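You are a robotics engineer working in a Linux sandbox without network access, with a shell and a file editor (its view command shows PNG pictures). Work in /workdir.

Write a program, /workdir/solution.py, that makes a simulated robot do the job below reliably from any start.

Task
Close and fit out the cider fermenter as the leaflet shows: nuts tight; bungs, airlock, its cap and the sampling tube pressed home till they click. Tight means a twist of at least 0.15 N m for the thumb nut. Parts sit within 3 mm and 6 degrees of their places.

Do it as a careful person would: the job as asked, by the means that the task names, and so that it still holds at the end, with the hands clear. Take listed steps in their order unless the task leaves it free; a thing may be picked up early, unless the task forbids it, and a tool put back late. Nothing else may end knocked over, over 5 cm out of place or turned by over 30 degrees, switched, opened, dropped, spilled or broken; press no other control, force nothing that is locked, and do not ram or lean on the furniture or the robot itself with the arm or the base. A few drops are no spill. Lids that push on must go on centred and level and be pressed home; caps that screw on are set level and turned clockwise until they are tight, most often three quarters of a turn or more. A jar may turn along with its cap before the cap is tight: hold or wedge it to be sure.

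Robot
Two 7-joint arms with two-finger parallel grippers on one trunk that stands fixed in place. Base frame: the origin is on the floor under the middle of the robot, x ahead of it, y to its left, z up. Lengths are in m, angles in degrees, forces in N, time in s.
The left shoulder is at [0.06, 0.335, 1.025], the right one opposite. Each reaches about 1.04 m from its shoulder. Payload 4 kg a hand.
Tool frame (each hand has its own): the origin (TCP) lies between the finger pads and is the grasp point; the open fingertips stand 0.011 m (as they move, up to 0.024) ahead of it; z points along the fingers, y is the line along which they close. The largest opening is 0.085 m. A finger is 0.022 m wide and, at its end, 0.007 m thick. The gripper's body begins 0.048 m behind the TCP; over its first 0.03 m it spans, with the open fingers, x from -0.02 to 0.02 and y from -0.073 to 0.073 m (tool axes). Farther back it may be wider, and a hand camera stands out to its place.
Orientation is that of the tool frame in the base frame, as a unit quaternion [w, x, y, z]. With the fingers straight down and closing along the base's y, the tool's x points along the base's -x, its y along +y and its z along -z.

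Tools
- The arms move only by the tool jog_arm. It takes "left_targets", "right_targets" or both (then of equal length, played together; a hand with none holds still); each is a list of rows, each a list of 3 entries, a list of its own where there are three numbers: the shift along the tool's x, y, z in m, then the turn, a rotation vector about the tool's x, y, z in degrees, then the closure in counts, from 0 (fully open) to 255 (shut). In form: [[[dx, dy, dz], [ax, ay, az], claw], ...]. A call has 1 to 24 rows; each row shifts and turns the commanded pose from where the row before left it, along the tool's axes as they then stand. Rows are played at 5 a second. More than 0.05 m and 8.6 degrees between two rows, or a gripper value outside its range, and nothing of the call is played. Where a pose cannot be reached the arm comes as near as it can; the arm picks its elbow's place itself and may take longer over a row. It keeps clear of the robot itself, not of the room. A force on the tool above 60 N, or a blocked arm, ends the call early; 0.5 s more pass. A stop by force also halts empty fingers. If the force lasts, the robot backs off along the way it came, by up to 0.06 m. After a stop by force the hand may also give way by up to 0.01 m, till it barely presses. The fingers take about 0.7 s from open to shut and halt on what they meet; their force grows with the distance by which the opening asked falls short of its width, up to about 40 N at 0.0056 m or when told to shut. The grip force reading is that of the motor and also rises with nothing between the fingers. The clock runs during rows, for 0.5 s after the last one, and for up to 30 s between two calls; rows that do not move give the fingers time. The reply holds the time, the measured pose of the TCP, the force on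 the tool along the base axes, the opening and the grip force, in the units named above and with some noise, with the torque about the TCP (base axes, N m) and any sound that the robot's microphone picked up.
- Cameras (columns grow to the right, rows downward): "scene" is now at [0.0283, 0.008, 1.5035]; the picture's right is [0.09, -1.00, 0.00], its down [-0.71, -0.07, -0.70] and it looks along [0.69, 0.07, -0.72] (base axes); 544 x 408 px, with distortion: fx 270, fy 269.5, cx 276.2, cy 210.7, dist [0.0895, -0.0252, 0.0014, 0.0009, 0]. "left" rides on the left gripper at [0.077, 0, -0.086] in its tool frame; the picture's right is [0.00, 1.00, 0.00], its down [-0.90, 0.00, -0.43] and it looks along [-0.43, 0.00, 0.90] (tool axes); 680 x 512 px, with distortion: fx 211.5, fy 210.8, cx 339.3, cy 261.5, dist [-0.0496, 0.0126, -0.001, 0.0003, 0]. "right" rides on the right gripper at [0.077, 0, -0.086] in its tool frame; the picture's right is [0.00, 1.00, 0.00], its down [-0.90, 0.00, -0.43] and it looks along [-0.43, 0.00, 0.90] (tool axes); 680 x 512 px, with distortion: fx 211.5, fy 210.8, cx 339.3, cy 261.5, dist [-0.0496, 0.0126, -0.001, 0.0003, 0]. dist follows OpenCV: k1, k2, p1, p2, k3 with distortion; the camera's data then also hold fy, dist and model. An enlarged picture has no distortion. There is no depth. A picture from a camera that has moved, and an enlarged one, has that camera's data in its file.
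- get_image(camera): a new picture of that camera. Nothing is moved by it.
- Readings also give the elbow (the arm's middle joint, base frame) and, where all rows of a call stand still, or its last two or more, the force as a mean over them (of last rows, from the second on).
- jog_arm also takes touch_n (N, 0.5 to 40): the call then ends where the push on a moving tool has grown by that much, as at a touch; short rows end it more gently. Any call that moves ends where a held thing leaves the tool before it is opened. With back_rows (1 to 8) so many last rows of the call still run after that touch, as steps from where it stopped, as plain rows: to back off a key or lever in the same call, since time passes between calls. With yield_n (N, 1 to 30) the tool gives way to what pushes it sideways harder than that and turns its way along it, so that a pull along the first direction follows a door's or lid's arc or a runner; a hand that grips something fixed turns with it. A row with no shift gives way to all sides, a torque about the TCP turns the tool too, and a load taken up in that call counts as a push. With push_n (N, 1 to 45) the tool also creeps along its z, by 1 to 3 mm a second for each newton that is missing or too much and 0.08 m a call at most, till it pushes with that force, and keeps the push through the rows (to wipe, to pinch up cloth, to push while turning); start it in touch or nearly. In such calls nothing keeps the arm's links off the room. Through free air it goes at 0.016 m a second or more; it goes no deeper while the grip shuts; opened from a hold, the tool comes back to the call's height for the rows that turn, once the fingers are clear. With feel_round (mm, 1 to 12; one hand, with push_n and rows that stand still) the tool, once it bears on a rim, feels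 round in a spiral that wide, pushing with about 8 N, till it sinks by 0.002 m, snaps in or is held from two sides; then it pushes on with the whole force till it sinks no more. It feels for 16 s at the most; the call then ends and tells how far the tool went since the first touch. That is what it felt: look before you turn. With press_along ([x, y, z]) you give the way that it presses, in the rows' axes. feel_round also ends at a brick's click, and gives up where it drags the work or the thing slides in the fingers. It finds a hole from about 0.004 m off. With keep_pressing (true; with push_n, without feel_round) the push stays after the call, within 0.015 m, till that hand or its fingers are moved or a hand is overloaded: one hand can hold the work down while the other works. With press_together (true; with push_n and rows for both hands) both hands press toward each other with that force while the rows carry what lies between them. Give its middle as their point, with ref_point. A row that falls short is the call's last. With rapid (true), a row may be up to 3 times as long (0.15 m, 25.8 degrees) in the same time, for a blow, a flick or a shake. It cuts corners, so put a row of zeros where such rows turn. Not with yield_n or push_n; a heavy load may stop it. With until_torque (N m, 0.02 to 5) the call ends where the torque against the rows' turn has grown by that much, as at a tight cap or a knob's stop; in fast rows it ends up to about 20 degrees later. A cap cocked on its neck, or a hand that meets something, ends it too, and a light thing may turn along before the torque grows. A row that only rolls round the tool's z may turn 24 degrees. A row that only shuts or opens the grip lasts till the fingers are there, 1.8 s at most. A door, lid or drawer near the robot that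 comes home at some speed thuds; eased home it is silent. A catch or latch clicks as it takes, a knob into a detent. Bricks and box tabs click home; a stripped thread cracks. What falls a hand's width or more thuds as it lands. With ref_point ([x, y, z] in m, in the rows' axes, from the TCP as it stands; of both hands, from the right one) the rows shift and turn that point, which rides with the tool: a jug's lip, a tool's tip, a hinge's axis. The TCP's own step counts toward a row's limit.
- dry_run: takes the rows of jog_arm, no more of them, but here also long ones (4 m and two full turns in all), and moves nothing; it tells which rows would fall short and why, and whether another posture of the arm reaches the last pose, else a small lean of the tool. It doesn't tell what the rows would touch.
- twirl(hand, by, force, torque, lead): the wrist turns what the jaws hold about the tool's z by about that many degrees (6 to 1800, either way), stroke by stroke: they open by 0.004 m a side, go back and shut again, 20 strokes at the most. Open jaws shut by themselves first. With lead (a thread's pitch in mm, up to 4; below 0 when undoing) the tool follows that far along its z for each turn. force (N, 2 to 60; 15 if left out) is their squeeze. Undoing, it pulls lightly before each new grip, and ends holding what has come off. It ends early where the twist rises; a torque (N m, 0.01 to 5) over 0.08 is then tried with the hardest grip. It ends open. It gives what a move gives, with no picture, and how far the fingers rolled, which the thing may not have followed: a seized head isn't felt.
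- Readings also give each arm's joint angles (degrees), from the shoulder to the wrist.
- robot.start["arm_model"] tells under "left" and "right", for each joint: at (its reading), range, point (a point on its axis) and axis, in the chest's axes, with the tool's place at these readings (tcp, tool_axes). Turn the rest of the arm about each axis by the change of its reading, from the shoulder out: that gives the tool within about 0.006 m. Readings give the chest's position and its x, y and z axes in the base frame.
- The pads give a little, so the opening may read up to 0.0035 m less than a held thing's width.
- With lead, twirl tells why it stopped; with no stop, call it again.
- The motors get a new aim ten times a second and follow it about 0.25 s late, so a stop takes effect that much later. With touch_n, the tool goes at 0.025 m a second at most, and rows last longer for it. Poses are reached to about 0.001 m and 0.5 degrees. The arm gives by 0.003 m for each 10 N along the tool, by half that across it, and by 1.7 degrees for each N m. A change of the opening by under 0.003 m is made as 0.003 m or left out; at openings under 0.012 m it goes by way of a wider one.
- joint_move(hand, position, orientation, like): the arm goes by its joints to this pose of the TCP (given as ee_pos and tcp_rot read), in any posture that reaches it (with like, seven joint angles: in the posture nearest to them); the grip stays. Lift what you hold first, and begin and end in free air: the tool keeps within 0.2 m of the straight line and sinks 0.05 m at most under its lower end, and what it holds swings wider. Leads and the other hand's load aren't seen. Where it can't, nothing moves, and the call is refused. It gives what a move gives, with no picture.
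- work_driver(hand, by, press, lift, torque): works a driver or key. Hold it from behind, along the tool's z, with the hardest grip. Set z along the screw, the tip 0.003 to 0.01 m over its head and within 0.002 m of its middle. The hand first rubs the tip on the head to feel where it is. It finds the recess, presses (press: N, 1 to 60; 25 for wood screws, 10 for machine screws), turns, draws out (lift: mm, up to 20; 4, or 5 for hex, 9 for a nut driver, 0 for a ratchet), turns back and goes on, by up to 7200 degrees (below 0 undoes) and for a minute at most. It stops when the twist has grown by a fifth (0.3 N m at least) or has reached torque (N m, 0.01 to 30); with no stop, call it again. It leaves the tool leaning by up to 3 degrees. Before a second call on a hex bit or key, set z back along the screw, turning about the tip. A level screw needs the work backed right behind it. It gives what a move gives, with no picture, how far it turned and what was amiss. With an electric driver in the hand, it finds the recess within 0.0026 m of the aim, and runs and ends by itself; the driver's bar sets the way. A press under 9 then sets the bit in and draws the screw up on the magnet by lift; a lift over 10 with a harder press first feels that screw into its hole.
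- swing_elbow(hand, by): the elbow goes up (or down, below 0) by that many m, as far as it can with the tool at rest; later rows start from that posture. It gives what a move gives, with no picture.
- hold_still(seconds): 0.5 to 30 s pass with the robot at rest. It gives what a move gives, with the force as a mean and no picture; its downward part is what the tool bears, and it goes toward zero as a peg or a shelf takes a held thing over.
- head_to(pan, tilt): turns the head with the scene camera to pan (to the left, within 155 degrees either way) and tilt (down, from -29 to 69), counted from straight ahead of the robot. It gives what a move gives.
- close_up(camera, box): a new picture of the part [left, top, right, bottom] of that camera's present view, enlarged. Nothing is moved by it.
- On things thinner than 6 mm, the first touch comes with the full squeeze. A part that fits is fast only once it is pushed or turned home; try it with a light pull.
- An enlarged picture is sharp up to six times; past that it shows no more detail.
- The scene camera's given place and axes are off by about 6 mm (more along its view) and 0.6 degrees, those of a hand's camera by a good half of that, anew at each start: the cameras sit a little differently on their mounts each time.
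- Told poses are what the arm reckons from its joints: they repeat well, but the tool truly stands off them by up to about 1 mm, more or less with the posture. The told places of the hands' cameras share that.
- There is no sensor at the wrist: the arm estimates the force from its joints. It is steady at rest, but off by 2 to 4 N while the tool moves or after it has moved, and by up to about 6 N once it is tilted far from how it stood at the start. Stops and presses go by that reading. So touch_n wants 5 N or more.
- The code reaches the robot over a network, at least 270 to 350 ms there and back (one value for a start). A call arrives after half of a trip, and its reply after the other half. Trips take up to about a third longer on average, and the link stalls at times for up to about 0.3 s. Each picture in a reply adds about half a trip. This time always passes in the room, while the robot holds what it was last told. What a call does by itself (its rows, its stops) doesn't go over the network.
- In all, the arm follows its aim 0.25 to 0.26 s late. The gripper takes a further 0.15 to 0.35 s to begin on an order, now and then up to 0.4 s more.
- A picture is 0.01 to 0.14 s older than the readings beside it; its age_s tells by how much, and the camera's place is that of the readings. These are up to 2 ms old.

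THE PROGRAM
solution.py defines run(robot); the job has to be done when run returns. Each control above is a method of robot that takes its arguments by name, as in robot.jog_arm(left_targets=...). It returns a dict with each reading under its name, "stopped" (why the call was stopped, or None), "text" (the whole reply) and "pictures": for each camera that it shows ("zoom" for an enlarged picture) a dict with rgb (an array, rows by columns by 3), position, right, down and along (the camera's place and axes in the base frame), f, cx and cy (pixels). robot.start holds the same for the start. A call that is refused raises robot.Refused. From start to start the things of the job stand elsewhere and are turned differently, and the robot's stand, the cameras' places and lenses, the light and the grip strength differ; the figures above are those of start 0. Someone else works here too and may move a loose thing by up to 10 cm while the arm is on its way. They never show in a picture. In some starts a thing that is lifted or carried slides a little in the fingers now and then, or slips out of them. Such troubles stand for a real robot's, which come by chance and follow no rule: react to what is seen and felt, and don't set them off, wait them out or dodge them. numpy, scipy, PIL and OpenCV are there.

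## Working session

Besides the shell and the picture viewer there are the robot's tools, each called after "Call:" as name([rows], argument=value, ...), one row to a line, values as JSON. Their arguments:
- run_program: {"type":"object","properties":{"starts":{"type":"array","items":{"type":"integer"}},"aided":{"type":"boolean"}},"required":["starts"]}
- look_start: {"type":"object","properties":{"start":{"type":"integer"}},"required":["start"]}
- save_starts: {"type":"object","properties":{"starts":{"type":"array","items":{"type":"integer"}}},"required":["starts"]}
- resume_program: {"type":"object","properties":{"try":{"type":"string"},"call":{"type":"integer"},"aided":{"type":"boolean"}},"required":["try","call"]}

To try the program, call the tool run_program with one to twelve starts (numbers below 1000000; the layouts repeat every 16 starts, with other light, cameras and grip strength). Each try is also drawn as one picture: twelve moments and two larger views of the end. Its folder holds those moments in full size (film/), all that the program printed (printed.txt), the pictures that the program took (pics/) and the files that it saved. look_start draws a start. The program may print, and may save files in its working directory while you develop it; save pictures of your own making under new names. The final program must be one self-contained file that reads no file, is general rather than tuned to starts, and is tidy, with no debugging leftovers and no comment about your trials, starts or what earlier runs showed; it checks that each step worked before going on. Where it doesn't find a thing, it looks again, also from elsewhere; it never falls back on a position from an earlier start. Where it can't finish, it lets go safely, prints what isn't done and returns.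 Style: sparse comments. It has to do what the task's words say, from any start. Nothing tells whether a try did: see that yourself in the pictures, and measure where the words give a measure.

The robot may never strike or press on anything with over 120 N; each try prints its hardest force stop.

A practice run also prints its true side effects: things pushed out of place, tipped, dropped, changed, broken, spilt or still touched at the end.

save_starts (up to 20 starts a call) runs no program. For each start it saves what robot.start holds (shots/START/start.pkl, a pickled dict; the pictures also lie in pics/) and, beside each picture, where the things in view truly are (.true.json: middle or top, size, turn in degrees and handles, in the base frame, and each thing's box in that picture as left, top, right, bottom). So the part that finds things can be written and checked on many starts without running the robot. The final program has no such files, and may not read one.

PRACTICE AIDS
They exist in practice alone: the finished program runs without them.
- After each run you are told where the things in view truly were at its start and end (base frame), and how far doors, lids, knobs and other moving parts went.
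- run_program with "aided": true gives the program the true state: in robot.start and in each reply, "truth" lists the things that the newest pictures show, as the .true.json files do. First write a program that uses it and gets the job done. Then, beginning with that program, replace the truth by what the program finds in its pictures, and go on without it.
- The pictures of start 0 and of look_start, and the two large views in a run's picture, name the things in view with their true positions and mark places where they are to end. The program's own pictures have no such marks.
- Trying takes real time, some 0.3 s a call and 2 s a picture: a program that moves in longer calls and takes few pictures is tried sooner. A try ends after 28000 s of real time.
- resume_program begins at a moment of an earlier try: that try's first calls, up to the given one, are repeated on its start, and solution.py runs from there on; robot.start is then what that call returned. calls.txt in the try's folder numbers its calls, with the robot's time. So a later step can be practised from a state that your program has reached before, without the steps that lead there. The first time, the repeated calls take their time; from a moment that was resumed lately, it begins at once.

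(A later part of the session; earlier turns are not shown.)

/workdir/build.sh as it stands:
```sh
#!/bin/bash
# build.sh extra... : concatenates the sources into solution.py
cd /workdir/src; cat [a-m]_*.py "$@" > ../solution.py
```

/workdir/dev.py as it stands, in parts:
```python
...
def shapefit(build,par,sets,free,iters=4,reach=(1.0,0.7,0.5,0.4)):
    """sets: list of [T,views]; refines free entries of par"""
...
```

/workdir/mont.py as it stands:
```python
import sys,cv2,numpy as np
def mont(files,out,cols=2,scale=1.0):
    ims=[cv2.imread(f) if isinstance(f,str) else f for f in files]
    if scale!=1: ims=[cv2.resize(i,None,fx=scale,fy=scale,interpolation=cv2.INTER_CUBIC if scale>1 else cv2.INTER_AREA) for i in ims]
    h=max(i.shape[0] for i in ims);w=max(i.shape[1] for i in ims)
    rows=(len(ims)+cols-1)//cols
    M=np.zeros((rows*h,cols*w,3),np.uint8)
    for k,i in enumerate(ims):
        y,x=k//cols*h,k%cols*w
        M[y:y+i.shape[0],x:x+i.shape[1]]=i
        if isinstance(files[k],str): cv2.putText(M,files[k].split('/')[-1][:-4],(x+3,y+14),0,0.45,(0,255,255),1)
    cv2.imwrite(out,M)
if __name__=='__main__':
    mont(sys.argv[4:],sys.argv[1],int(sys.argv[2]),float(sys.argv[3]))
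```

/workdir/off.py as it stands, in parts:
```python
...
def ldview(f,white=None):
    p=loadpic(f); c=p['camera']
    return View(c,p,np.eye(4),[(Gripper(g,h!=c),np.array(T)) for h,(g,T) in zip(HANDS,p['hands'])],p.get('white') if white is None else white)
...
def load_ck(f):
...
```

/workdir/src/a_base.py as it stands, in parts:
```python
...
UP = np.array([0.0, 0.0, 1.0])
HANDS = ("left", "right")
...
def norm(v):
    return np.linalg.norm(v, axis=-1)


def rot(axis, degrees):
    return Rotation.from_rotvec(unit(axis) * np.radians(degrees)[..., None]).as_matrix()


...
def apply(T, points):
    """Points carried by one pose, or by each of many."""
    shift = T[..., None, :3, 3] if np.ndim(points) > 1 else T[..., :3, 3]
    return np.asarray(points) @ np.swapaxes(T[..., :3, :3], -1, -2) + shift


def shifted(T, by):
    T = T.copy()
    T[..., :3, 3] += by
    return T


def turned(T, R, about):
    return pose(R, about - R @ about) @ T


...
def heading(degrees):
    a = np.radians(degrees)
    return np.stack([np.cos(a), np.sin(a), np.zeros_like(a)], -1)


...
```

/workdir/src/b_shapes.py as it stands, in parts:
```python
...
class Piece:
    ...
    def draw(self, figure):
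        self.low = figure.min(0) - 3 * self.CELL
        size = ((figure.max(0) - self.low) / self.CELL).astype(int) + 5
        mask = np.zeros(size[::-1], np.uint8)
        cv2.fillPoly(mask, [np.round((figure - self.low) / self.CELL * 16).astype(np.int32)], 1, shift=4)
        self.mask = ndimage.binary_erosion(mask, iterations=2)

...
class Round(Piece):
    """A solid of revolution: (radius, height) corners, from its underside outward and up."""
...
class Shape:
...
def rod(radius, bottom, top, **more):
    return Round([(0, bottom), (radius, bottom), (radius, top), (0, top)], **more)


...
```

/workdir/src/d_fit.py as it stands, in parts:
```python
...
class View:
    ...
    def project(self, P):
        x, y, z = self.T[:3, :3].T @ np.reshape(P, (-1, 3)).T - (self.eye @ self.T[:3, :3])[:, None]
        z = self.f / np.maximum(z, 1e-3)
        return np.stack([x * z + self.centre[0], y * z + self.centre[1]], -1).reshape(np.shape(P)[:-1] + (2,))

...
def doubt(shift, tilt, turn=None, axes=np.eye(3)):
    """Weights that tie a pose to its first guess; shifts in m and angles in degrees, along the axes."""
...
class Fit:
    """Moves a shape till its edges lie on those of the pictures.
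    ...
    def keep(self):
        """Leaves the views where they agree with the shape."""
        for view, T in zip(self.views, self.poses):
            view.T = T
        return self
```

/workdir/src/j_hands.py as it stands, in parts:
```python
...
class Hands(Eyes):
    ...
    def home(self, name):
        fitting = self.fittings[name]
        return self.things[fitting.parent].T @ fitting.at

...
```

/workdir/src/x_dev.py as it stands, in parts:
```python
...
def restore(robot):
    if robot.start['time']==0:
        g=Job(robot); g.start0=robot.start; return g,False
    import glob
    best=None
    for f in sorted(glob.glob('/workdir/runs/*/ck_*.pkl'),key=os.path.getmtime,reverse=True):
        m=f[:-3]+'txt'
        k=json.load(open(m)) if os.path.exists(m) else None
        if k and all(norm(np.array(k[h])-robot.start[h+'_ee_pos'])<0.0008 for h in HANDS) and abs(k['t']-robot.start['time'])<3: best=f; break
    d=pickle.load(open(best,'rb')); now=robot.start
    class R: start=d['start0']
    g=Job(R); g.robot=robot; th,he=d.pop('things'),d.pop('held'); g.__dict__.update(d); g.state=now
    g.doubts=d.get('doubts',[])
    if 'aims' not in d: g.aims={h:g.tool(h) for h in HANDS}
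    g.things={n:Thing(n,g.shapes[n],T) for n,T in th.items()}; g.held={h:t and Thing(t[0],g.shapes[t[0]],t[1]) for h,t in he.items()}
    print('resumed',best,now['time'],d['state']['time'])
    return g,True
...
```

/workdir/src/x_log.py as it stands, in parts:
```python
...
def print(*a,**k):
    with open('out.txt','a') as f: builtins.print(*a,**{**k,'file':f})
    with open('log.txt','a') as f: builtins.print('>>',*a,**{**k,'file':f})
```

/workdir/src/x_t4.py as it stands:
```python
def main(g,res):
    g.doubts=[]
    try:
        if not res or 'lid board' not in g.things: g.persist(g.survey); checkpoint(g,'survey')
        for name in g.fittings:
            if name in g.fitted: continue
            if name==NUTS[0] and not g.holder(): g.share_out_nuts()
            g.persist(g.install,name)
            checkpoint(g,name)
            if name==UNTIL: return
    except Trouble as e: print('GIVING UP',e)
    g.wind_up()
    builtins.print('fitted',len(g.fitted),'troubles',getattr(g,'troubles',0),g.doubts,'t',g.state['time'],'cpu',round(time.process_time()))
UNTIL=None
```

Call:
resume_program(try="021_start0", call=476, aided=true)

```text
start 0: the program crashed; ended at 1299 s after 0 calls; force stops 0; side effects: none; picture: runs/022_start0/film.png
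truly, at the start (base frame, m): cider fermenter middle [0.728, 0.057, 0.828], turned -101.0 degrees; seal ring middle [0.881, -0.321, 0.752], turned -46.0 degrees; fermenter lid middle [0.805, 0.382, 0.771], turned -90.0 degrees; airlock bell middle [0.708, -0.318, 0.767], turned 42.0 degrees; thermometer middle [0.69, -0.217, 0.761], turned 20.0 degrees; thumb nut middle [0.729, 0.204, 0.749], turned 153.0 degrees; thumb nut middle [0.567, 0.232, 0.749], turned 67.0 degrees; red bung middle [0.666, 0.488, 0.764], turned -90.0 degrees; blue bung middle [0.666, 0.436, 0.764], turned -90.0 degrees; yellow bung middle [0.668, 0.533, 0.753], turned 108.0 degrees; airlock body middle [0.584, 0.055, 0.756], turned -51.0 degrees; airlock cap middle [0.728, -0.395, 0.76], turned -177.0 degrees; sampling tube middle [0.714, -0.154, 0.81], turned -76.0 degrees
truly, at the end (base frame, m): cider fermenter middle [0.727, 0.058, 0.828], turned -100.0 degrees; fermenter lid middle [0.729, 0.058, 0.904], turned -100.0 degrees; airlock bell middle [0.747, 0.055, 0.964], turned 19.0 degrees; thermometer middle [0.69, -0.217, 0.761], turned 20.0 degrees; thumb nut middle [0.701, -0.022, 0.912], turned -145.0 degrees; thumb nut middle [0.729, 0.142, 0.912], turned 52.0 degrees; red bung middle [0.746, 0.055, 0.913], turned -137.0 degrees; blue bung middle [0.705, 0.089, 0.913], turned -115.0 degrees; yellow bung middle [0.695, 0.036, 0.913], turned 24.0 degrees; airlock body middle [0.746, 0.055, 0.94], turned -145.0 degrees; airlock cap middle [0.746, 0.055, 0.975], turned -130.0 degrees; sampling tube middle [0.714, -0.154, 0.81], turned -76.0 degrees; lid board middle [0.76, 0.382, 0.752], turned -90.0 degrees; airlock board middle [0.736, -0.246, 0.78], turned -76.0 degrees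; cider fermenter leaflet middle [1.046, 0.338, 0.873], turned -89.0 degrees
Traceback (most recent call last):
  File "solution.py", line 2426, in run
    g,res=restore(robot)
          ~~~~~~~^^^^^^^
  File "solution.py", line 2411, in restore
    d=pickle.load(open(best,'rb')); now=robot.start
                  ~~~~^^^^^^^^^^^
TypeError: expected str, bytes or os.PathLike object, not NoneType
```

```bash
cd /workdir && cat runs/021_start0/ck_476.txt; echo; ls runs/021_start0/ck*; sed -n '470,480p' runs/021_start0/calls.txt | cut -c1-200; head -3 runs/021_start0/calls.txt | cut -c1-300; grep -n "^#47[4-8]" runs/021_start0/log.txt | cut -c1-200
```

```text
{"t": 1295.8, "left": [0.7043, 0.2012, 1.0106], "right": [0.7176, 0.0346, 1.0342]}
runs/021_start0/ck_267.pkl
runs/021_start0/ck_267.txt
runs/021_start0/ck_306.pkl
runs/021_start0/ck_306.txt
runs/021_start0/ck_347.pkl
runs/021_start0/ck_347.txt
runs/021_start0/ck_390.pkl
runs/021_start0/ck_390.txt
runs/021_start0/ck_427.pkl
runs/021_start0/ck_427.txt
runs/021_start0/ck_476.pkl
runs/021_start0/ck_476.txt
runs/021_start0/ck_560.pkl
runs/021_start0/ck_560.txt
runs/021_start0/ck_600.pkl
runs/021_start0/ck_600.txt
470 1288.5 s jog_arm
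471 1292.3 s jog_arm
472 1294.1 s jog_arm
473 1295.8 s jog_arm
474 1296.2 s close_up
475 1296.9 s close_up
476 1298.3 s get_image
477 1301.3 s joint_move
478 1303.8 s joint_move
479 1304.2 s close_up
480 1307.3 s joint_move
1 3.9 s joint_move
2 7.9 s joint_move
3 14.2 s joint_move
258:#474 close_up  {'camera': 'left', 'box': [272, 121, 391, 210]}
259:#475 close_up  {'camera': 'right', 'box': [268, 209, 411, 316]}
260:#476 get_image  {'camera': 'scene'}
261:#477 joint_move right {'position': [0.777, -0.337, 1.033], 'like': [2.702, 43.078, -6.855, 50.985, 21.185, 65.657, 3.583]} rows=0 t=1301.3 p=[0.778, -0.3348, 1.032] q=[4, 44, -5, 50, 20, 66, 4] F=
262:#478 joint_move right {'position': [0.659, -0.214, 0.864], 'like': [7.922, 51.721, -18.726, 62.389, 26.491, 71.594, 1.699]} rows=0 t=1303.8 p=[0.6594, -0.2156, 0.864] q=[8, 52, -17, 62, 25, 71, 2]
```

```bash
cd /workdir && sed -i "s/abs(k\['t'\]-robot.start\['time'\])<3/abs(k['t']-robot.start['time'])<8/" src/x_dev.py && ./build.sh x_log.py x_dev.py x_t4.py
```

```text
(no output)
```

Call:
resume_program(try="021_start0", call=476, aided=true)

```text
start 0: the program crashed; ended at 1299 s after 0 calls; force stops 0; side effects: none; picture: runs/023_start0/film.png
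truly, at the start (base frame, m): cider fermenter middle [0.728, 0.057, 0.828], turned -101.0 degrees; seal ring middle [0.881, -0.321, 0.752], turned -46.0 degrees; fermenter lid middle [0.805, 0.382, 0.771], turned -90.0 degrees; airlock bell middle [0.708, -0.318, 0.767], turned 42.0 degrees; thermometer middle [0.69, -0.217, 0.761], turned 20.0 degrees; thumb nut middle [0.729, 0.204, 0.749], turned 153.0 degrees; thumb nut middle [0.567, 0.232, 0.749], turned 67.0 degrees; red bung middle [0.666, 0.488, 0.764], turned -90.0 degrees; blue bung middle [0.666, 0.436, 0.764], turned -90.0 degrees; yellow bung middle [0.668, 0.533, 0.753], turned 108.0 degrees; airlock body middle [0.584, 0.055, 0.756], turned -51.0 degrees; airlock cap middle [0.728, -0.395, 0.76], turned -177.0 degrees; sampling tube middle [0.714, -0.154, 0.81], turned -76.0 degrees
truly, at the end (base frame, m): cider fermenter middle [0.727, 0.058, 0.828], turned -100.0 degrees; fermenter lid middle [0.729, 0.058, 0.904], turned -100.0 degrees; airlock bell middle [0.747, 0.055, 0.964], turned 19.0 degrees; thermometer middle [0.69, -0.217, 0.761], turned 20.0 degrees; thumb nut middle [0.701, -0.022, 0.912], turned -145.0 degrees; thumb nut middle [0.729, 0.142, 0.912], turned 52.0 degrees; red bung middle [0.746, 0.055, 0.913], turned -137.0 degrees; blue bung middle [0.705, 0.089, 0.913], turned -115.0 degrees; yellow bung middle [0.695, 0.036, 0.913], turned 24.0 degrees; airlock body middle [0.746, 0.055, 0.94], turned -145.0 degrees; airlock cap middle [0.746, 0.055, 0.975], turned -130.0 degrees; sampling tube middle [0.714, -0.154, 0.81], turned -76.0 degrees; lid board middle [0.76, 0.382, 0.752], turned -90.0 degrees; airlock board middle [0.736, -0.246, 0.78], turned -76.0 degrees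; cider fermenter leaflet middle [1.046, 0.338, 0.873], turned -89.0 degrees
Traceback (most recent call last):
  File "solution.py", line 2426, in run
    g,res=restore(robot)
          ~~~~~~~^^^^^^^
  File "solution.py", line 2411, in restore
    d=pickle.load(open(best,'rb')); now=robot.start
                  ~~~~^^^^^^^^^^^
TypeError: expected str, bytes or os.PathLike object, not NoneType
```

```bash
cd /workdir; cat $(ls -d runs/* | tail -1)/out.txt | cut -c1-260
```

```text
cat: runs/023_start0/out.txt: No such file or directory
```

```bash
cd /workdir && python3 - <<'E'
s=open('src/x_dev.py').read()
s=s.replace("<0.0008 for h in HANDS) and abs(k['t']-robot.start['time'])<8: best=f; break","<0.006 for h in HANDS) and abs(k['t']-robot.start['time'])<8:\n            e=sum(norm(np.array(k[h])-robot.start[h+'_ee_pos']) for h in HANDS)*1000+abs(k['t']-robot.start['time'])\n            if e<least: best,least=f,e")
s=s.replace("    best=None\n","    best,least=None,1e9\n")
s=s.replace("    d=pickle.load(open(best,'rb')); now","    builtins.print(best,least,robot.start['time'],[robot.start[h+'_ee_pos'] for h in HANDS])\n    d=pickle.load(open(best,'rb')); now")
open('src/x_dev.py','w').write(s)
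E
./build.sh x_log.py x_dev.py x_t4.py
```

```text
(no output)
```

Call:
resume_program(try="021_start0", call=476, aided=true)

```text
start 0: the program ran to its end; ended at 1605 s after 143 calls; force stops 0; side effects: none; picture: runs/024_start0/film.png
truly, at the start (base frame, m): cider fermenter middle [0.728, 0.057, 0.828], turned -101.0 degrees; seal ring middle [0.881, -0.321, 0.752], turned -46.0 degrees; fermenter lid middle [0.805, 0.382, 0.771], turned -90.0 degrees; airlock bell middle [0.708, -0.318, 0.767], turned 42.0 degrees; thermometer middle [0.69, -0.217, 0.761], turned 20.0 degrees; thumb nut middle [0.729, 0.204, 0.749], turned 153.0 degrees; thumb nut middle [0.567, 0.232, 0.749], turned 67.0 degrees; red bung middle [0.666, 0.488, 0.764], turned -90.0 degrees; blue bung middle [0.666, 0.436, 0.764], turned -90.0 degrees; yellow bung middle [0.668, 0.533, 0.753], turned 108.0 degrees; airlock body middle [0.584, 0.055, 0.756], turned -51.0 degrees; airlock cap middle [0.728, -0.395, 0.76], turned -177.0 degrees; sampling tube middle [0.714, -0.154, 0.81], turned -76.0 degrees
truly, at the end (base frame, m): cider fermenter middle [0.727, 0.058, 0.828], turned -100.0 degrees; seal ring middle [0.715, 0.061, 0.89], turned -25.0 degrees; fermenter lid middle [0.729, 0.058, 0.904], turned -100.0 degrees; airlock bell middle [0.747, 0.055, 0.964], turned 19.0 degrees; thermometer middle [0.704, 0.09, 0.89], turned 105.0 degrees; thumb nut middle [0.701, -0.022, 0.912], turned -145.0 degrees; thumb nut middle [0.729, 0.142, 0.912], turned 52.0 degrees; red bung middle [0.746, 0.055, 0.913], turned -137.0 degrees; blue bung middle [0.705, 0.089, 0.913], turned -115.0 degrees; yellow bung middle [0.695, 0.036, 0.913], turned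 24.0 degrees; airlock body middle [0.746, 0.055, 0.94], turned -145.0 degrees; airlock cap middle [0.746, 0.055, 0.975], turned -130.0 degrees; sampling tube middle [0.695, 0.036, 0.897], turned -70.0 degrees
/workdir/runs/021_start0/ck_476.pkl 3.554269184041757 1298.3 [[0.7042, 0.201, 1.0106], [0.7177, 0.0354, 1.0344]]
fitted 12 troubles 0 [] t 1604.6 cpu 29
```

```bash
cd /workdir; cat $(ls -d runs/* | tail -1)/out.txt | cut -c1-260
```

```text
resumed /workdir/runs/021_start0/ck_476.pkl 1298.3 1295.8
   locate thermometer (array([ 0.6896, -0.2164,  0.7607]), 81, np.float64(0.52)) # 481
   choose thermometer (np.float64(0.9), 'right', 'tilt', 45, 'w', np.float64(0.038), '') # 481
   seize right ('thermometer', 0.0381) # 490
thermometer right 0.0381 lean 37 1326.0
  p[498, 500] place [0.57 0.59] sh [0.3, 0.5] part [0.77 0.59] off [ 5.3 -0.5  2. ] [-0.1 -3.  -0.1] u0.61
  p[502, 503] place [0.55 0.59] sh [0.7, 0.4] part [0.62 0.6 ] off [ 0.8 -0.2  0. ] [-0.1 -0.3 -0. ] u0.41
  p[505, 507] place [0.57 0.7 ] sh [0.7, 0.3] part [0.8  0.41 0.58] off [-0.8 -0.2 -0.5] [-0.1  0.4  0.1] u0.24
  p[509, 510] place [0.55 0.69] sh [0.5, 0.3] part [0.62 0.33 0.57] off [ 0.5  0.1 -0.1] [-0.  -0.1 -0. ] u0.26
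   felt the right tool went since the first touch: [-0.0018, -0.0019, -0.0006] 0.09373027565373804
  p[518, 519] place [0.6  0.69] sh [0.8, 0.3] part [0.81 0.42] off [ 0.9 -0.3  0.4] [-0.1 -0.6 -0. ] u0.42
   entered thermometer [ 2.1 94.2  0.7]
  p[522, 525] place [0.61 0.59] sh [0.6, 0.6] part [0.81 0.63] off [-0.2  0.8  0.1] [ 0.3 -0.  -0.1] u0.57
  p[527, 528] place [0.6  0.59] sh [0.8, 0.5] part [0.76 0.56] off [ 0.3 -0.3  0.1] [-0.1 -0.2 -0. ] u0.41
  p[530, 533] place [0.58 0.7 ] sh [0.6, 0.3] part [0.73 0.43 0.57] off [ 0.  -0.2  0.1] [-0.1  0.2  0. ] u0.24
   felt the right tool went since the first touch: [-0.0007, -0.002, -0.0007] 0.09401927396673682
  p[541, 542] place [0.55 0.71] sh [0.7, 0.3] part [0.72 0.36] off [ 0.4 -0.3 -0.4] [-0.3 -0.3  0. ] u0.71
   entered thermometer [ 6.7 68.7  2.1]
  p[545, 548] place [0.59 0.59] sh [0.5, 0.5] part [0.42 0.65] off [-8.4  4.4  3.5] [2.3 5.2 0.2] u0.42
  p[550, 551] place [0.63 0.59] sh [0.8, 0.5] part [0.38 0.62] off [-0.7 -0.1  0.3] [-0.2  0.5  0.1] u0.34
  p[553, 556] place [0.62 0.7 ] sh [0.8, 0.2] part [0.47 0.44 0.67] off [-4.2 -1.3 -0.7] [-0.4  1.3 -0.1] u0.23
  p[558, 559] place [0.63 0.71] sh [0.8, 0.2] part [0.47 0.55 0.65] off [-0.2 -0.  -0.4] [-0. -0.  0.] u0.20
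  p[564, 565] place [0.45 0.73] sh [1.3, 0.3] part [0.79 0.62] off [-0.1  0.2 -1.3] [ 0.3  0.2 -0. ] u0.65
   entered thermometer [ 0.7 -0.7  0.1]
   inspect thermometer [568, 569] [0.65 0.69] [1.27 1.39] [ 1.  -0.4  0.6]
== checkpoint thermometer: call 569 t=1497.1 cpu=20
   locate sampling tube (array([ 0.7137, -0.1526,  0.8105]), 0, np.float64(0.65)) # 575
   choose sampling tube (np.float64(0.3), 'right', 'tilt', 20, 'w', np.float64(0.016), '') # 575
   seize right ('sampling tube', 0.016) # 583
sampling tube right 0.016 lean 20 1530.0
  p[590, 592] place [0.65 0.51] sh [0.2, 0.4] part [0.56 0.72] off [-0.4 -0.1 -0.9] [0.2 0.3 0.1] u0.37
  p[594, 595] place [0.65 0.51] sh [0.4, 0.4] part [0.56 0.66] off [-0.2 -0.3 -0.1] [-0.4 -0.   0.1] u0.38
  p[597, 599] place [0.65 0.65] sh [0.3, 0.8] part [0.57 0.83 0.69] off [ 0.2  0.8 -0.3] [ 0.5 -0.2 -0.1] u0.18
  p[601, 602] place [0.65 0.65] sh [0.4, 0.8] part [0.58 0.83 0.69] off [0.2 0.2 0. ] [-0.  0.  0.] u0.18
  p[607, 608] place [0.51 0.7 ] sh [0.3, 0.4] part [0.58 0.  ] off [-0.4 -0.4 -0.1] [-0.3  0.2  0. ] u0.80
   entered sampling tube [ 0.6 -0.   0.4]
   press 10 [ 0.   0.  10.3] 0.2 4.0 
   press 15 [ 0.  -0.5 14.9] 0.4 4.0 
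   press 20 [ 0.  -0.4 19.4] 1.4 4.0 heard: snap
   inspect sampling tube [615, 616] [0.91 0.6 ] [0.92 1.04] [0.8 1.4 0.4]
== checkpoint sampling tube: call 616 t=1591.2 cpu=29
```

```bash
cd /workdir; grep -E "^#(51[1-9]|52[01]|53[4-9]|54[0-4]|56[0-7]) " runs/024_start0/log.txt | sed -E "s/q=\[[^]]*\] //; s/the force on the tool changed.*/TOUCH/" | cut -c1-300
```

```text
#511 jog_arm right {} rows=1 t=1358.3 p=[0.6944, 0.0827, 1.0531] F=[1.8, -0.2, 0.6] M=[0.06, 0.36, 0.23] gap=0.0381 gf=39.6 | 
#512 jog_arm right {'touch_n': 6} rows=24 t=1361.2 p=[0.6942, 0.0823, 1.0464] F=[2.0, 1.0, 1.3] M=[-0.09, 0.37, 0.21] gap=0.0381 gf=40.0 | stopped in row 10 (right hand): TOUCH
#513 jog_arm right {'touch_n': 6} rows=24 t=1363.3 p=[0.6939, 0.0823, 1.0464] F=[2.1, 0.8, 1.3] M=[-0.07, 0.31, 0.2] gap=0.0381 gf=40.0 | stopped in row 5 (right hand): TOUCH
#514 jog_arm right {'push_n': 8, 'press_along': [-0.673, -0.017, 0.74], 'feel_round': 3} rows=4 t=1380.8 p=[0.6928, 0.0808, 1.0458] F=[1.0, 1.1, 9.3] M=[-0.02, 0.28, 0.02] gap=0.0381 gf=39.0 | the right tool went since the first touch: [-0.0018, -0.0019, -0.0006]
#515 jog_arm right {'push_n': 1.5, 'press_along': [-0.68, -0.018, 0.733], 'yield_n': 2} rows=10 t=1383.6 p=[0.6928, 0.0804, 1.0473] F=[1.3, 0.2, 1.3] M=[-0.03, 0.49, 0.07] gap=0.0381 gf=39.5 | 
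#516 jog_arm right {'touch_n': 6} rows=24 t=1385.8 p=[0.6926, 0.0804, 1.0461] F=[1.1, 0.2, 2.5] M=[-0.11, 0.45, 0.02] gap=0.0381 gf=39.8 | stopped in row 6 (right hand): TOUCH
#517 jog_arm right {'touch_n': 6} rows=24 t=1387.8 p=[0.6922, 0.0803, 1.046] F=[1.1, 0.4, 2.0] M=[-0.06, 0.45, 0.04] gap=0.0381 gf=39.7 | stopped in row 6 (right hand): TOUCH
#518 close_up  {'camera': 'right', 'box': [216, 213, 458, 396]}
#519 close_up  {'camera': 'left', 'box': [259, 137, 416, 255]}
#520 jog_arm right {} rows=3 t=1391.4 p=[0.6927, 0.0803, 1.0603] F=[1.1, 1.1, -0.4] M=[-0.1, 0.24, 0.01] gap=0.0381 gf=39.1 | 
#521 jog_arm left {} rows=2 t=1392.8 p=[0.5755, 0.1973, 1.0888] F=[-1.9, -0.7, -1.6] M=[-0.21, -0.11, 0.14] gap=0.0847 gf=0.0 | 
#534 jog_arm right {} rows=1 t=1412.9 p=[0.695, 0.0831, 1.0527] F=[1.1, 1.8, 0.5] M=[-0.24, 0.3, 0.02] gap=0.0381 gf=38.9 | 
#535 jog_arm right {'touch_n': 6} rows=24 t=1415.7 p=[0.6954, 0.083, 1.0461] F=[1.8, 0.8, 1.8] M=[-0.16, 0.32, 0.14] gap=0.0381 gf=39.2 | stopped in row 9 (right hand): TOUCH
#536 jog_arm right {'touch_n': 6} rows=24 t=1417.8 p=[0.695, 0.083, 1.0461] F=[2.2, 0.6, 1.4] M=[-0.05, 0.33, 0.26] gap=0.0381 gf=39.1 | stopped in row 6 (right hand): TOUCH
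#537 jog_arm right {'push_n': 8, 'press_along': [-0.663, -0.025, 0.749], 'feel_round': 3} rows=4 t=1435.4 p=[0.6941, 0.0812, 1.0454] F=[1.9, 1.4, 8.7] M=[0.57, 0.41, 0.33] gap=0.0377 gf=39.7 | the right tool went since the first touch: [-0.0007, -0.002, -0.0007]
#538 jog_arm right {'push_n': 1.5, 'press_along': [-0.68, -0.015, 0.733], 'yield_n': 2} rows=10 t=1438.3 p=[0.6952, 0.0791, 1.046] F=[0.8, 0.5, -1.3] M=[0.01, 0.09, 0.1] gap=0.0377 gf=39.3 | 
#539 jog_arm right {'touch_n': 6} rows=24 t=1443.4 p=[0.6944, 0.0806, 1.021] F=[1.0, 0.6, 1.8] M=[-0.23, 0.21, 0.0] gap=0.0377 gf=39.4 | stopped in row 21 (right hand): TOUCH
#540 jog_arm right {'touch_n': 6} rows=24 t=1445.8 p=[0.6959, 0.081, 1.0209] F=[1.6, 1.4, 1.4] M=[-0.2, 0.35, -0.07] gap=0.0377 gf=39.5 | stopped in row 7 (right hand): TOUCH
#541 close_up  {'camera': 'right', 'box': [210, 214, 454, 398]}
#542 close_up  {'camera': 'left', 'box': [266, 153, 411, 262]}
#543 jog_arm right {} rows=8 t=1450.3 p=[0.6948, 0.0812, 1.0603] F=[-0.5, 1.2, 0.2] M=[-0.07, 0.17, -0.1] gap=0.0377 gf=38.7 | 
#544 jog_arm left {} rows=2 t=1451.6 p=[0.575, 0.1979, 1.0888] F=[-1.3, 0.2, -1.9] M=[-0.25, -0.18, 0.05] gap=0.0847 gf=0.2 | 
#560 jog_arm right {} rows=1 t=1474.6 p=[0.6944, 0.0828, 1.0495] F=[0.7, 0.6, 0.7] M=[-0.09, 0.26, 0.04] gap=0.0377 gf=39.4 | 
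#561 jog_arm right {'touch_n': 6} rows=24 t=1480.3 p=[0.6944, 0.083, 1.014] F=[1.4, -0.2, 2.3] M=[-0.23, 0.43, 0.19] gap=0.0377 gf=39.4 | 
#562 jog_arm right {'touch_n': 6} rows=24 t=1486.0 p=[0.6942, 0.0833, 0.9792] F=[1.8, -1.4, 2.3] M=[-0.17, 0.38, 0.18] gap=0.0377 gf=39.4 | 
#563 jog_arm right {'touch_n': 6} rows=21 t=1491.0 p=[0.694, 0.0832, 0.9492] F=[1.2, -3.9, 4.3] M=[-0.03, 0.23, 0.34] gap=0.0377 gf=38.7 | 
#564 close_up  {'camera': 'right', 'box': [215, 222, 466, 410]}
#565 close_up  {'camera': 'left', 'box': [279, 186, 398, 276]}
#566 jog_arm right {} rows=2 t=1495.4 p=[0.6939, 0.0833, 0.9491] F=[1.5, -0.5, 0.8] M=[0.05, 0.24, 0.33] gap=0.0479 gf=0.0 | 
#567 jog_arm right {} rows=4 t=1497.1 p=[0.6628, 0.0636, 0.9831] F=[1.5, 1.2, 0.1] M=[-0.23, 0.3, 0.05] gap=0.0479 gf=0.0 | 
```

```bash
cd /workdir/runs/024_start0 && python3 ../../mont.py /tmp/m.png 3 0.7 p0503_o.jpg p0510_o.jpg p0519_o.jpg p0533_o.jpg p0542_o.jpg p0559_o.jpg
```

```text
(no output)
```

View /tmp/m.png

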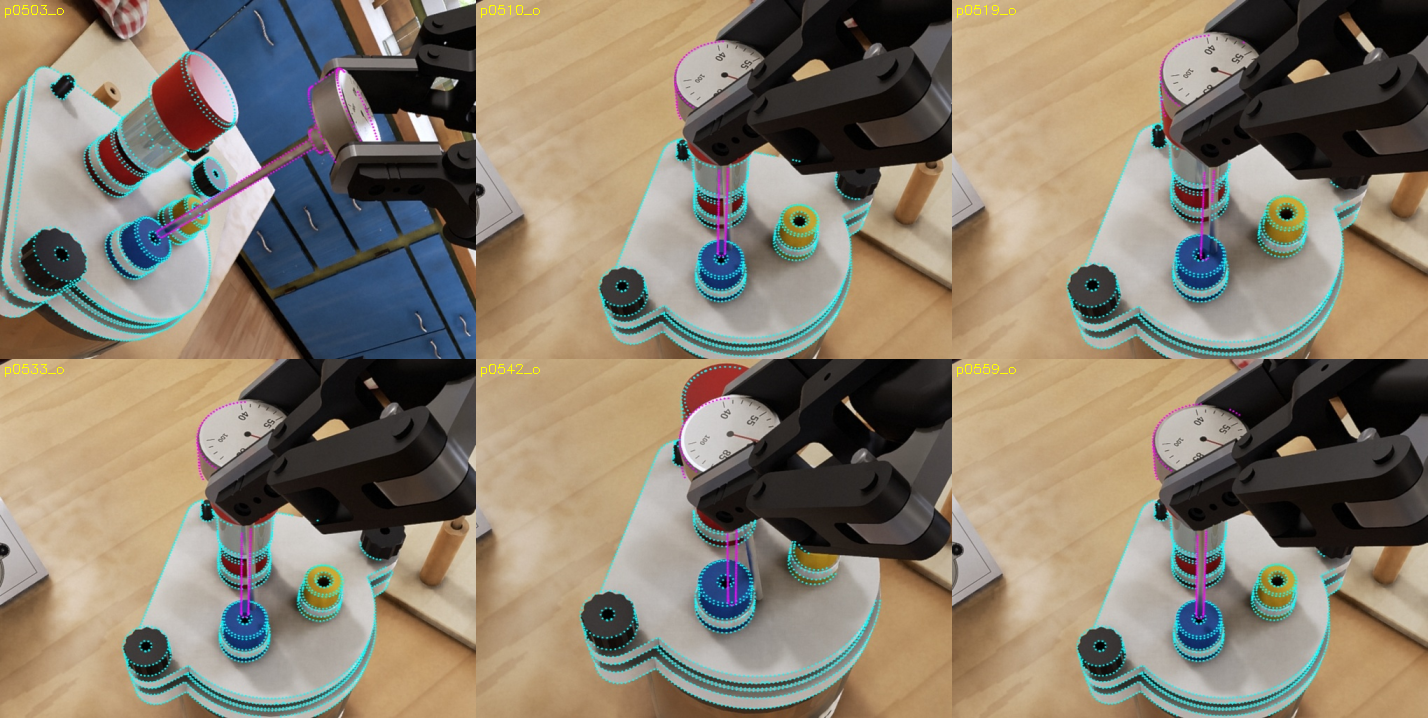

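```bash
cd /workdir/runs/024_start0 && python3 - <<'E'
import cv2,numpy as np
rows=[]
for n,(x,y) in (('p0503',(270,310)),('p0507',(350,310)),('p0510',(350,310)),('p0533',(350,310)),('p0559',(355,310))):
    a=[cv2.resize(cv2.imread(n+e)[y-100:y+100,x-70:x+70],None,fx=2,fy=2,interpolation=cv2.INTER_CUBIC) for e in ('.png','_o.jpg')]
    rows.append(np.vstack(a))
cv2.imwrite('/tmp/m.png',np.hstack(rows))
E
ls ck_*
```

```text
ck_569.pkl
ck_569.txt
ck_616.pkl
ck_616.txt
```

View /tmp/m.png

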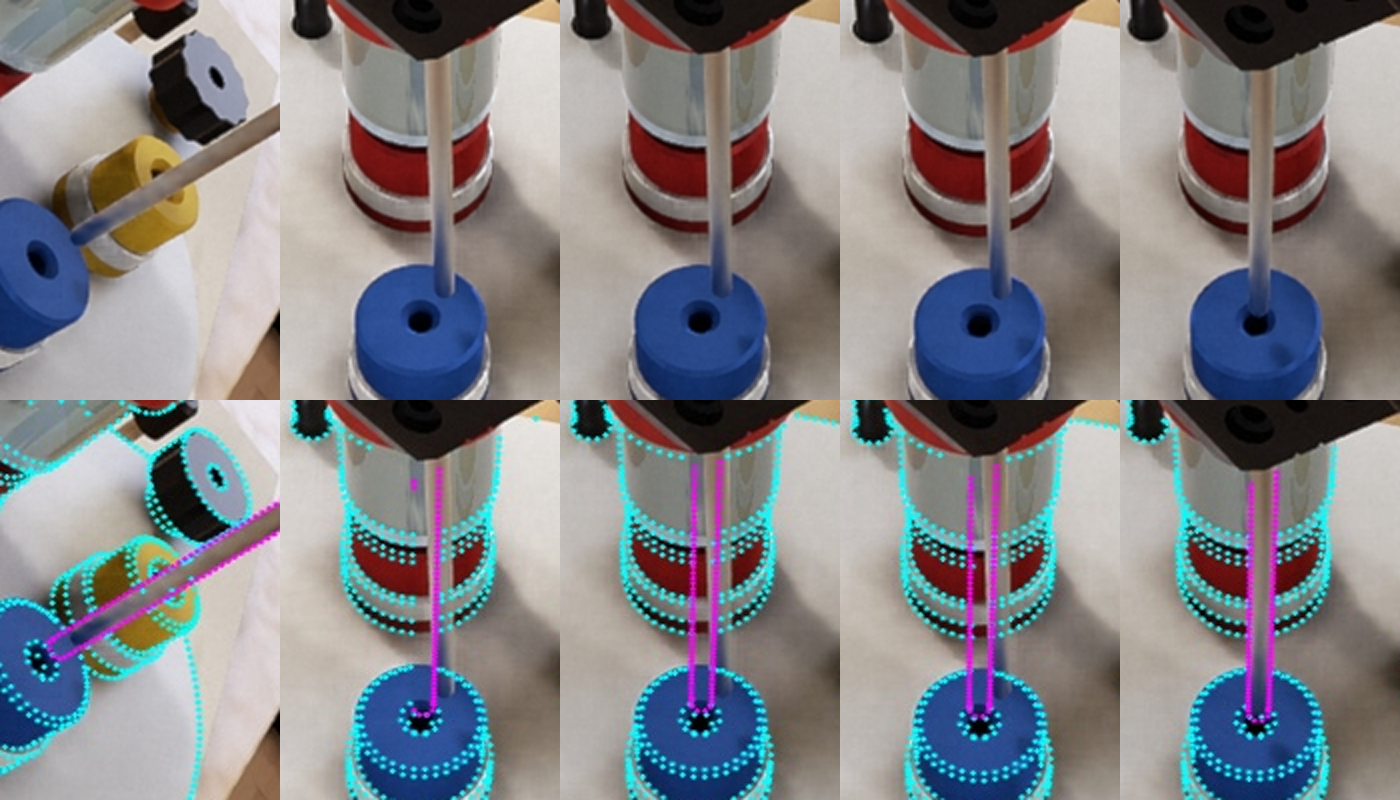

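```bash
cd /workdir && python3 - <<'E'
import json
for s in (5,2,0):
    for t in json.load(open(f'sv/s{s}_truth.json')):
        if t['name'] in('thermometer','sampling tube','airlock body','airlock cap','airlock bell') and (s==5 or t['name']=='thermometer'): print(s,t)
E
cat dev.py | head -70; cat t_geo2.py
```

```text
5 {'name': 'airlock bell', 'centre': [0.746, -0.335, 0.757], 'size': [0.019, 0.019, 0.034], 'yaw': -105.0, 'tilt': 0, 'foot_top_z': [0.74, 0.774]}
5 {'name': 'thermometer', 'centre': [0.638, 0.007, 0.798], 'size': [0.038, 0.038, 0.116], 'yaw': 37.0, 'tilt': 180, 'foot_top_z': [0.74, 0.856]}
5 {'name': 'airlock body', 'centre': [0.755, -0.04, 0.766], 'size': [0.032, 0.032, 0.074], 'yaw': -119.0, 'tilt': 90, 'foot_top_z': [0.747, 0.785]}
5 {'name': 'airlock cap', 'centre': [0.553, -0.265, 0.762], 'size': [0.039, 0.039, 0.024], 'yaw': 100.0, 'tilt': 0, 'foot_top_z': [0.75, 0.775]}
5 {'name': 'sampling tube', 'centre': [0.702, -0.061, 0.81], 'size': [0.016, 0.016, 0.12], 'yaw': -95.0, 'tilt': 0, 'foot_top_z': [0.75, 0.87]}
2 {'name': 'thermometer', 'centre': [0.904, -0.285, 0.798], 'size': [0.038, 0.038, 0.116], 'yaw': -151.0, 'tilt': 180, 'foot_top_z': [0.74, 0.856]}
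0 {'name': 'thermometer', 'centre': [0.69, -0.217, 0.761], 'size': [0.038, 0.038, 0.116], 'yaw': 20.0, 'tilt': 81, 'foot_top_z': [0.729, 0.794]}
import json,glob,pickle,sys,time
import numpy as np,cv2
from mont import mont
def loadpic(f):
    f=f[:-4] if f.endswith('.png') else f
    d={k:(np.array(v) if isinstance(v,list) and k!='hands' else v) for k,v in json.load(open(f+'.json')).items()}
    d['rgb']=cv2.imread(f+'.png')[:,:,::-1].copy()
    return d
def backp(d,uv,z):
    uv=np.atleast_2d(uv).astype(float)
    r=(uv[:,:1]-d['cx'])/d['f']*d['right']+(uv[:,1:]-d['cy'])/d['f']*d['down']+d['along']
    return d['position']+r*((z-d['position'][2])/r[:,2:])
def draw(view,items,scale=1.0,count=400):
    im=cv2.resize(view.rgb[:,:,::-1],None,fx=scale,fy=scale,interpolation=cv2.INTER_CUBIC)
    for it in items:
        shape,T=it[:2]
        P,uv,n,l=outline(view,shape,T,count)
        for u,v in (uv+0.5)*scale-0.5: cv2.circle(im,(int(u*16),int(v*16)),10,it[2] if len(it)>2 else (255,0,255),-1,cv2.LINE_AA,4)
    return im
def shapefit(build,par,sets,free,iters=4,reach=(1.0,0.7,0.5,0.4)):
    """sets: list of [T,views]; refines free entries of par"""
    for it in range(iters):
        sh=build(par); H=np.eye(len(free))/1.0**2; g=np.zeros(len(free))
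        vs=[build({**par,k:par[k]+0.02}) for k in free]
        for S in sets:
            T,views=S[:2]
            f=Fit(sh,T,views,S[2] if len(S)>2 else doubt(0.01,5),reaches=(reach[it],)*2,count=300,slack=2).keep(); S[0]=T=f.T
            Hs=np.zeros((len(free)+6+3*len(views),)*2); gs=np.zeros(len(Hs)); n=len(free)
            Hs[n:n+6,n:n+6]=S[2] if len(S)>2 else doubt(0.01,5)
            for k,(v,Tv) in enumerate(zip(views,f.poses)):
                T0=v.T; v.T=Tv
                eye=apply(inv(T),v.eye); sp=max(sh.radius*6/300,2.5*v.pixel(T[:3,3]))
                raw=lambda s:np.vstack([p.edges(eye,sp)[0] for p in s.pieces])
                p0=raw(sh); P,J,off,w=f.measure(v,reach[it]/1000,300)
                if len(P):
                    from scipy.spatial import cKDTree
                    sp=max(sh.radius*6/300,2.5*v.pixel(apply(T,sh.middle))); p0=raw(sh)
                    idx=cKDTree(apply(T,p0)).query(P)[1]
                    rows=np.zeros((len(P),len(Hs)))
                    for j,s in enumerate(vs):
                        p1=raw(s)
                        if len(p1)==len(p0): rows[:,j]=np.sum(J*((p1-p0)[idx]@T[:3,:3].T),1)/0.02
                    rows[:,n:n+6]=np.hstack([J,np.cross(P-apply(T,sh.middle),J)]); rows[:,n+6+3*k:n+9+3*k]=-J
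                    Hs+=rows.T@(rows*w[:,None]); gs+=rows.T@(off*w)
                Hs[n+6+3*k:n+9+3*k,n+6+3*k:n+9+3*k]+=np.eye(3)/(2*Fit.SLACK[v.camera])**2
                v.T=T0
            K=Hs[:n,n:]@np.linalg.inv(Hs[n:,n:]); H+=Hs[:n,:n]-K@Hs[n:,:n]; g+=gs[:n]-K@gs[n:]
        d=np.linalg.solve(H,g)
        for k,x in zip(free,d): par[k]+=x
    sd=np.sqrt(np.diag(np.linalg.inv(H)))
    print(' '.join(f'{k}={par[k]:.2f}({s:.2f})' for k,s in zip(free,sd)))
    return par
__name__='x'; exec(open('t_geo.py').read())
L=dict(R=66,ear=14,sx=83,py=80,t=8,h=18.6,c=0.6,ci=1.4,band=12.6,ry=31,bx=26.85,by=-15.5,yx=26.85,yy=-15.5,ro=16.55,ri=10.9,bo=14.85,bi=9.2,yo=13.15,yi=7.6,sr=3.6,pr=4.6)
def jar(p):
    z=p['z']
    ps=[Slab(eared_disc(p['R'],p['ear'],83,p['py']),p['z0'],z),
        Round([(p['m'],p['z0']),(p['lo'],p['z0']),(p['lo'],z),(p['lo'],p['lz']),(p['lc'],p['lz']),(p['li'],p['lz1']),(p['li'],p['seat']),(p['m'],p['seat'])],quiet=(0,1),lines=[(p['lo'],z)]),
        Round([(0,z),(p['pr'],z),(p['pr'],p['pz1']),(p['pr2'],p['pz']),(0,p['pz'])],at=(0,p['py']))]
    ps[0].holds=lambda P,s=ps[0]:Slab.holds(s,P)&(np.hypot(P[...,0],P[...,1])>0.063)
    for s in (-1,1):
        ps+=[rod(p['br'],z,p['bz'],at=(s*p['sx'],0)),Round([(0,p['bz']),(p['sr'],p['bz']),(p['sr'],p['sz1']),(p['sr2'],p['sz']),(0,p['sz'])],at=(s*p['sx'],0),lines=[(p['sr'],p['thr'])])]
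    return Shape(*ps)
d='runs/005_start15/'; tr={t['name']:t for t in json.load(open(d+'truth.json'))}
t=tr['fermenter lid']; R=rot(UP,t['yaw']); T=pose(R,np.array(t['centre'])-R[:,1]*0.014-[0,0,0.009])
mounts={'left':np.eye(4)}
V=lambda names:[View('left',loadpic(d+n),mounts['left']) for n in names]
names=['lid0_0','lid1_0','lid2_0','lid0_1','lid1_1','lid2_1']
f=Fit(lid(L),T,V(names),doubt(0.0005,0.1,1),reaches=(6,5,4,3,2,1.5,1,1,.5),mounts=mounts)
print(f.T[:3,3],np.round(f.shares,2),mounts['left'][:3,3],np.degrees(rotvec(mounts['left'][:3,:3])))
#(lid,L,[[f.T,V(names)]],[k for k in L if k not in ('sx',)],reach=(.5,.4,.4,.3))
# manual triangulation helper on the jar
vs={n:V([n])[0] for n in [f'jarL{a}_{b}' for a in range(3) for b in range(5)]}
t=tr['cider fermenter']; R=rot(UP,t['yaw']); T=pose(R,np.array(t['centre'])-R[:,1]*0.012-[0,0,0.088])
J=dict(z=146,z0=132,R=69.8,ear=14,py=80,m=48,lo=66,lc=62.5,li=60.7,lz=150,lz1=148,seat=146,pr=3.85,pz1=172,pr2=2.5,pz=175,br=9,bz=154.7,sx=83,sr=3,sz1=170.5,sr2=2,sz=172,thr=161)
names=[f'jarL{a}_{b}' for a in range(3) for b in (0,1,2,3,4) if (a,b) not in ((0,1),(2,1))]
sj=[[T,V(names),doubt([0.002,0.002,0.00003],0.05,1)]]
for k in range(3): J=shapefit(jar,J,sj,list(J),reach=[(1,1,1,.7),(.7,.7,.5,.5),(.5,.5,.4,.4)][k])
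b=jar(J); S=sj[0]; f=Fit(b,S[0],S[1],doubt(0.002,1)).keep(); print(f.T[:3,3])
mont([draw(S[1][names.index(n)],[(b,f.T)],1.0) for n in ('jarL1_4','jarL2_3','jarL2_4')],'/tmp/a.png',3,0.9)
```

```bash
cd /workdir/runs/024_start0 && python3 ../../mont.py /tmp/m.png 3 0.75 p0479.png p0481.png p0498_o.jpg p0500_o.jpg p0548_o.jpg p0558_o.jpg
```

```text
(no output)
```

View /tmp/m.png

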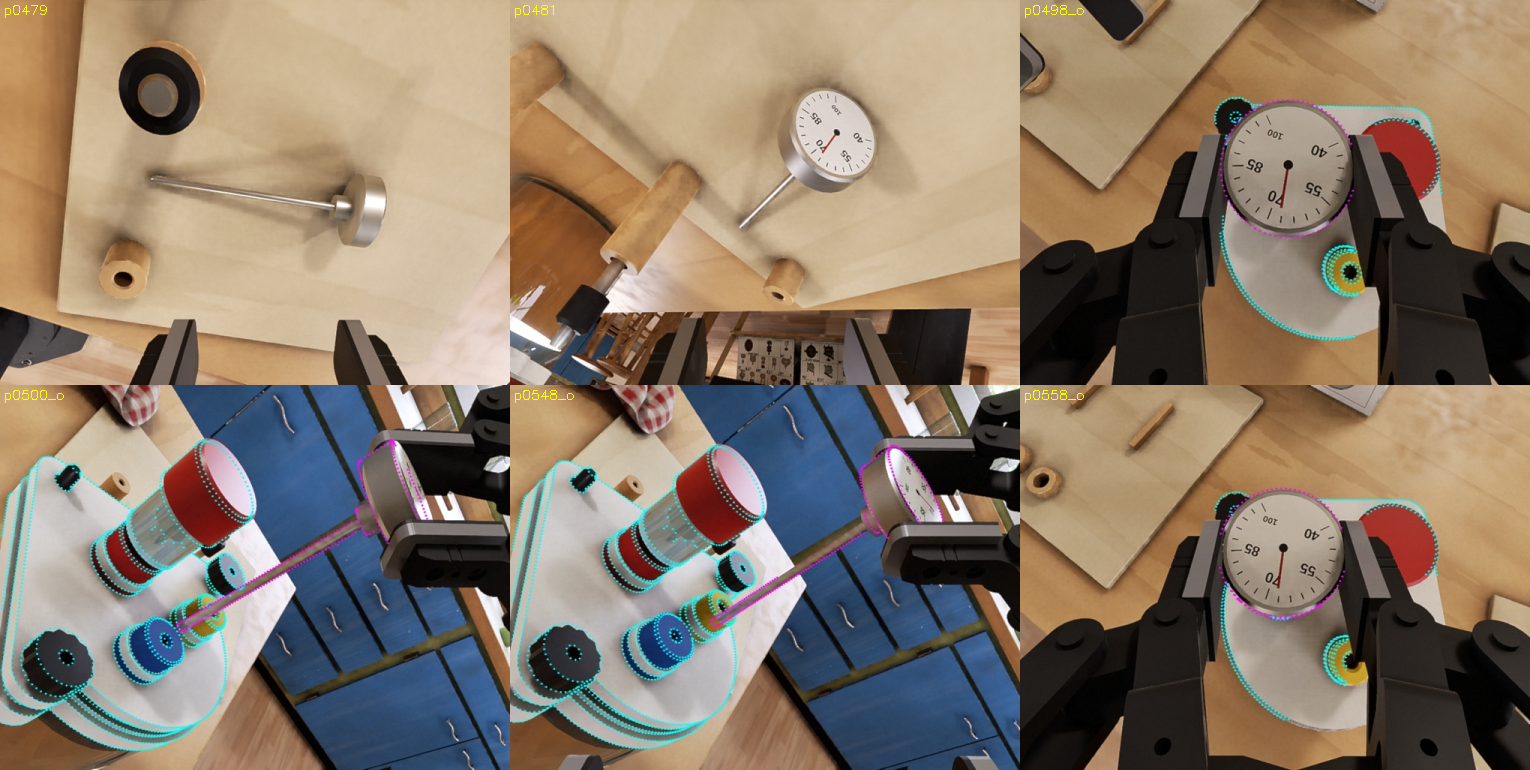

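```bash
cd /workdir && cat > /tmp/tg.py <<'E'
exec(open('off.py').read())
d='runs/024_start0/'
V=lambda *ns:[ldview(d+f'p{n:04d}') for n in ns]
def th(p):
    return Shape(Round([(0,p['z0']),(p['t'],p['z0']),(p['r'],p['tz']),(p['r'],p['n']),(0,p['n'])],'pale',quiet=(2,)),rod(p['nr'],p['n'],p['h']),
       Round([(0,p['h']),(p['R'],p['h']),(p['R'],p['b']),(p['d'],116),(0,116)],'pale'))
P=dict(z0=0,t=1,r=2,tz=3,n=96,nr=5,h=104,R=19,b=114.6,d=17.6)
sh=th(P)
g=load_ck(d+'ck_569.pkl'); home=g.home('thermometer')
sets=[]
g0=load_ck('runs/021_start0/ck_476.pkl')
for views,T in ((V(479,481),g0.things['thermometer'].T),(V(558,559),shifted(home,UP*0.101)),(V(550,551),shifted(home,UP*0.101)),(V(502,503),shifted(home,UP*0.101)),(V(509,510),shifted(home,UP*0.101))):
    fits=[Fit(sh,turned(T,rot(heading(a),t),apply(T,UP*0.11)),views,doubt(0.003,5),slack=1,count=300) for a,t in [(0.,0.)]+[(float(a),t) for a in range(0,360,60) for t in (1.5,3.)]]
    f=max(fits,key=lambda f:f.share); print(np.round([x.share for x in fits],2),f.shares)
    sets.append([f.T,views,doubt(0.003,5)])
for k in range(3): P=shapefit(th,P,sets,list(P),reach=(1,.7,.5,.4))
sh=th(P); ims=[]
for S in sets[:4]:
    f=Fit(sh,S[0],S[1],S[2],count=300).keep(); print(np.round(f.shares,2))
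    for v in S[1]:
        im=draw(v,[(sh,f.T)],2,300); c=(v.project(apply(f.T,UP*0.108))*2).astype(int)
        im=cv2.copyMakeBorder(im,200,200,200,200,0); ims.append(im[c[1]:c[1]+400,c[0]:c[0]+400])
cv2.imwrite('/tmp/m.png',np.vstack([np.hstack(ims[:4]),np.hstack(ims[4:])]))
E
OMP_NUM_THREADS=1 python3 /tmp/tg.py
```

```text
[0.57 0.57 0.48 0.5  0.49 0.57 0.56 0.56 0.55 0.56 0.55 0.57 0.57] [np.float64(0.5991776653723871), np.float64(0.5418747614995951)]
[0.56 0.56 0.54 0.56 0.56 0.55 0.53 0.55 0.54 0.56 0.57 0.47 0.51] [np.float64(0.5563822651674963), np.float64(0.5850826958673543)]
[0.51 0.52 0.54 0.56 0.38 0.58 0.39 0.57 0.57 0.56 0.37 0.55 0.42] [np.float64(0.4686550717053678), np.float64(0.6987333226167822)]
[0.63 0.64 0.57 0.55 0.43 0.63 0.43 0.63 0.63 0.64 0.48 0.64 0.63] [np.float64(0.5738451272038987), np.float64(0.6953353901367891)]
[0.54 0.55 0.55 0.54 0.55 0.58 0.59 0.58 0.58 0.54 0.52 0.54 0.53] [np.float64(0.5775407278548181), np.float64(0.5999028424342173)]
z0=0.64(0.60) t=1.44(0.39) r=1.92(1.00) tz=2.06(0.91) n=95.50(0.28) nr=5.25(0.27) h=104.21(0.08) R=18.90(0.07) b=114.97(0.05) d=17.81(0.07)
z0=0.82(0.49) t=1.51(1.00) r=1.91(1.00) tz=1.99(1.00) n=94.84(0.13) nr=6.09(0.13) h=104.26(0.07) R=18.86(0.02) b=115.03(0.05) d=17.83(1.00)
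z0=0.63(0.56) t=1.66(0.34) r=1.91(1.00) tz=2.21(0.96) n=94.94(0.12) nr=6.32(0.09) h=104.22(0.08) R=18.84(0.07) b=115.06(0.05) d=17.82(0.07)
[0.63 0.54]
[0.75 0.66]
[0.59 0.79]
[0.6  0.79]
```

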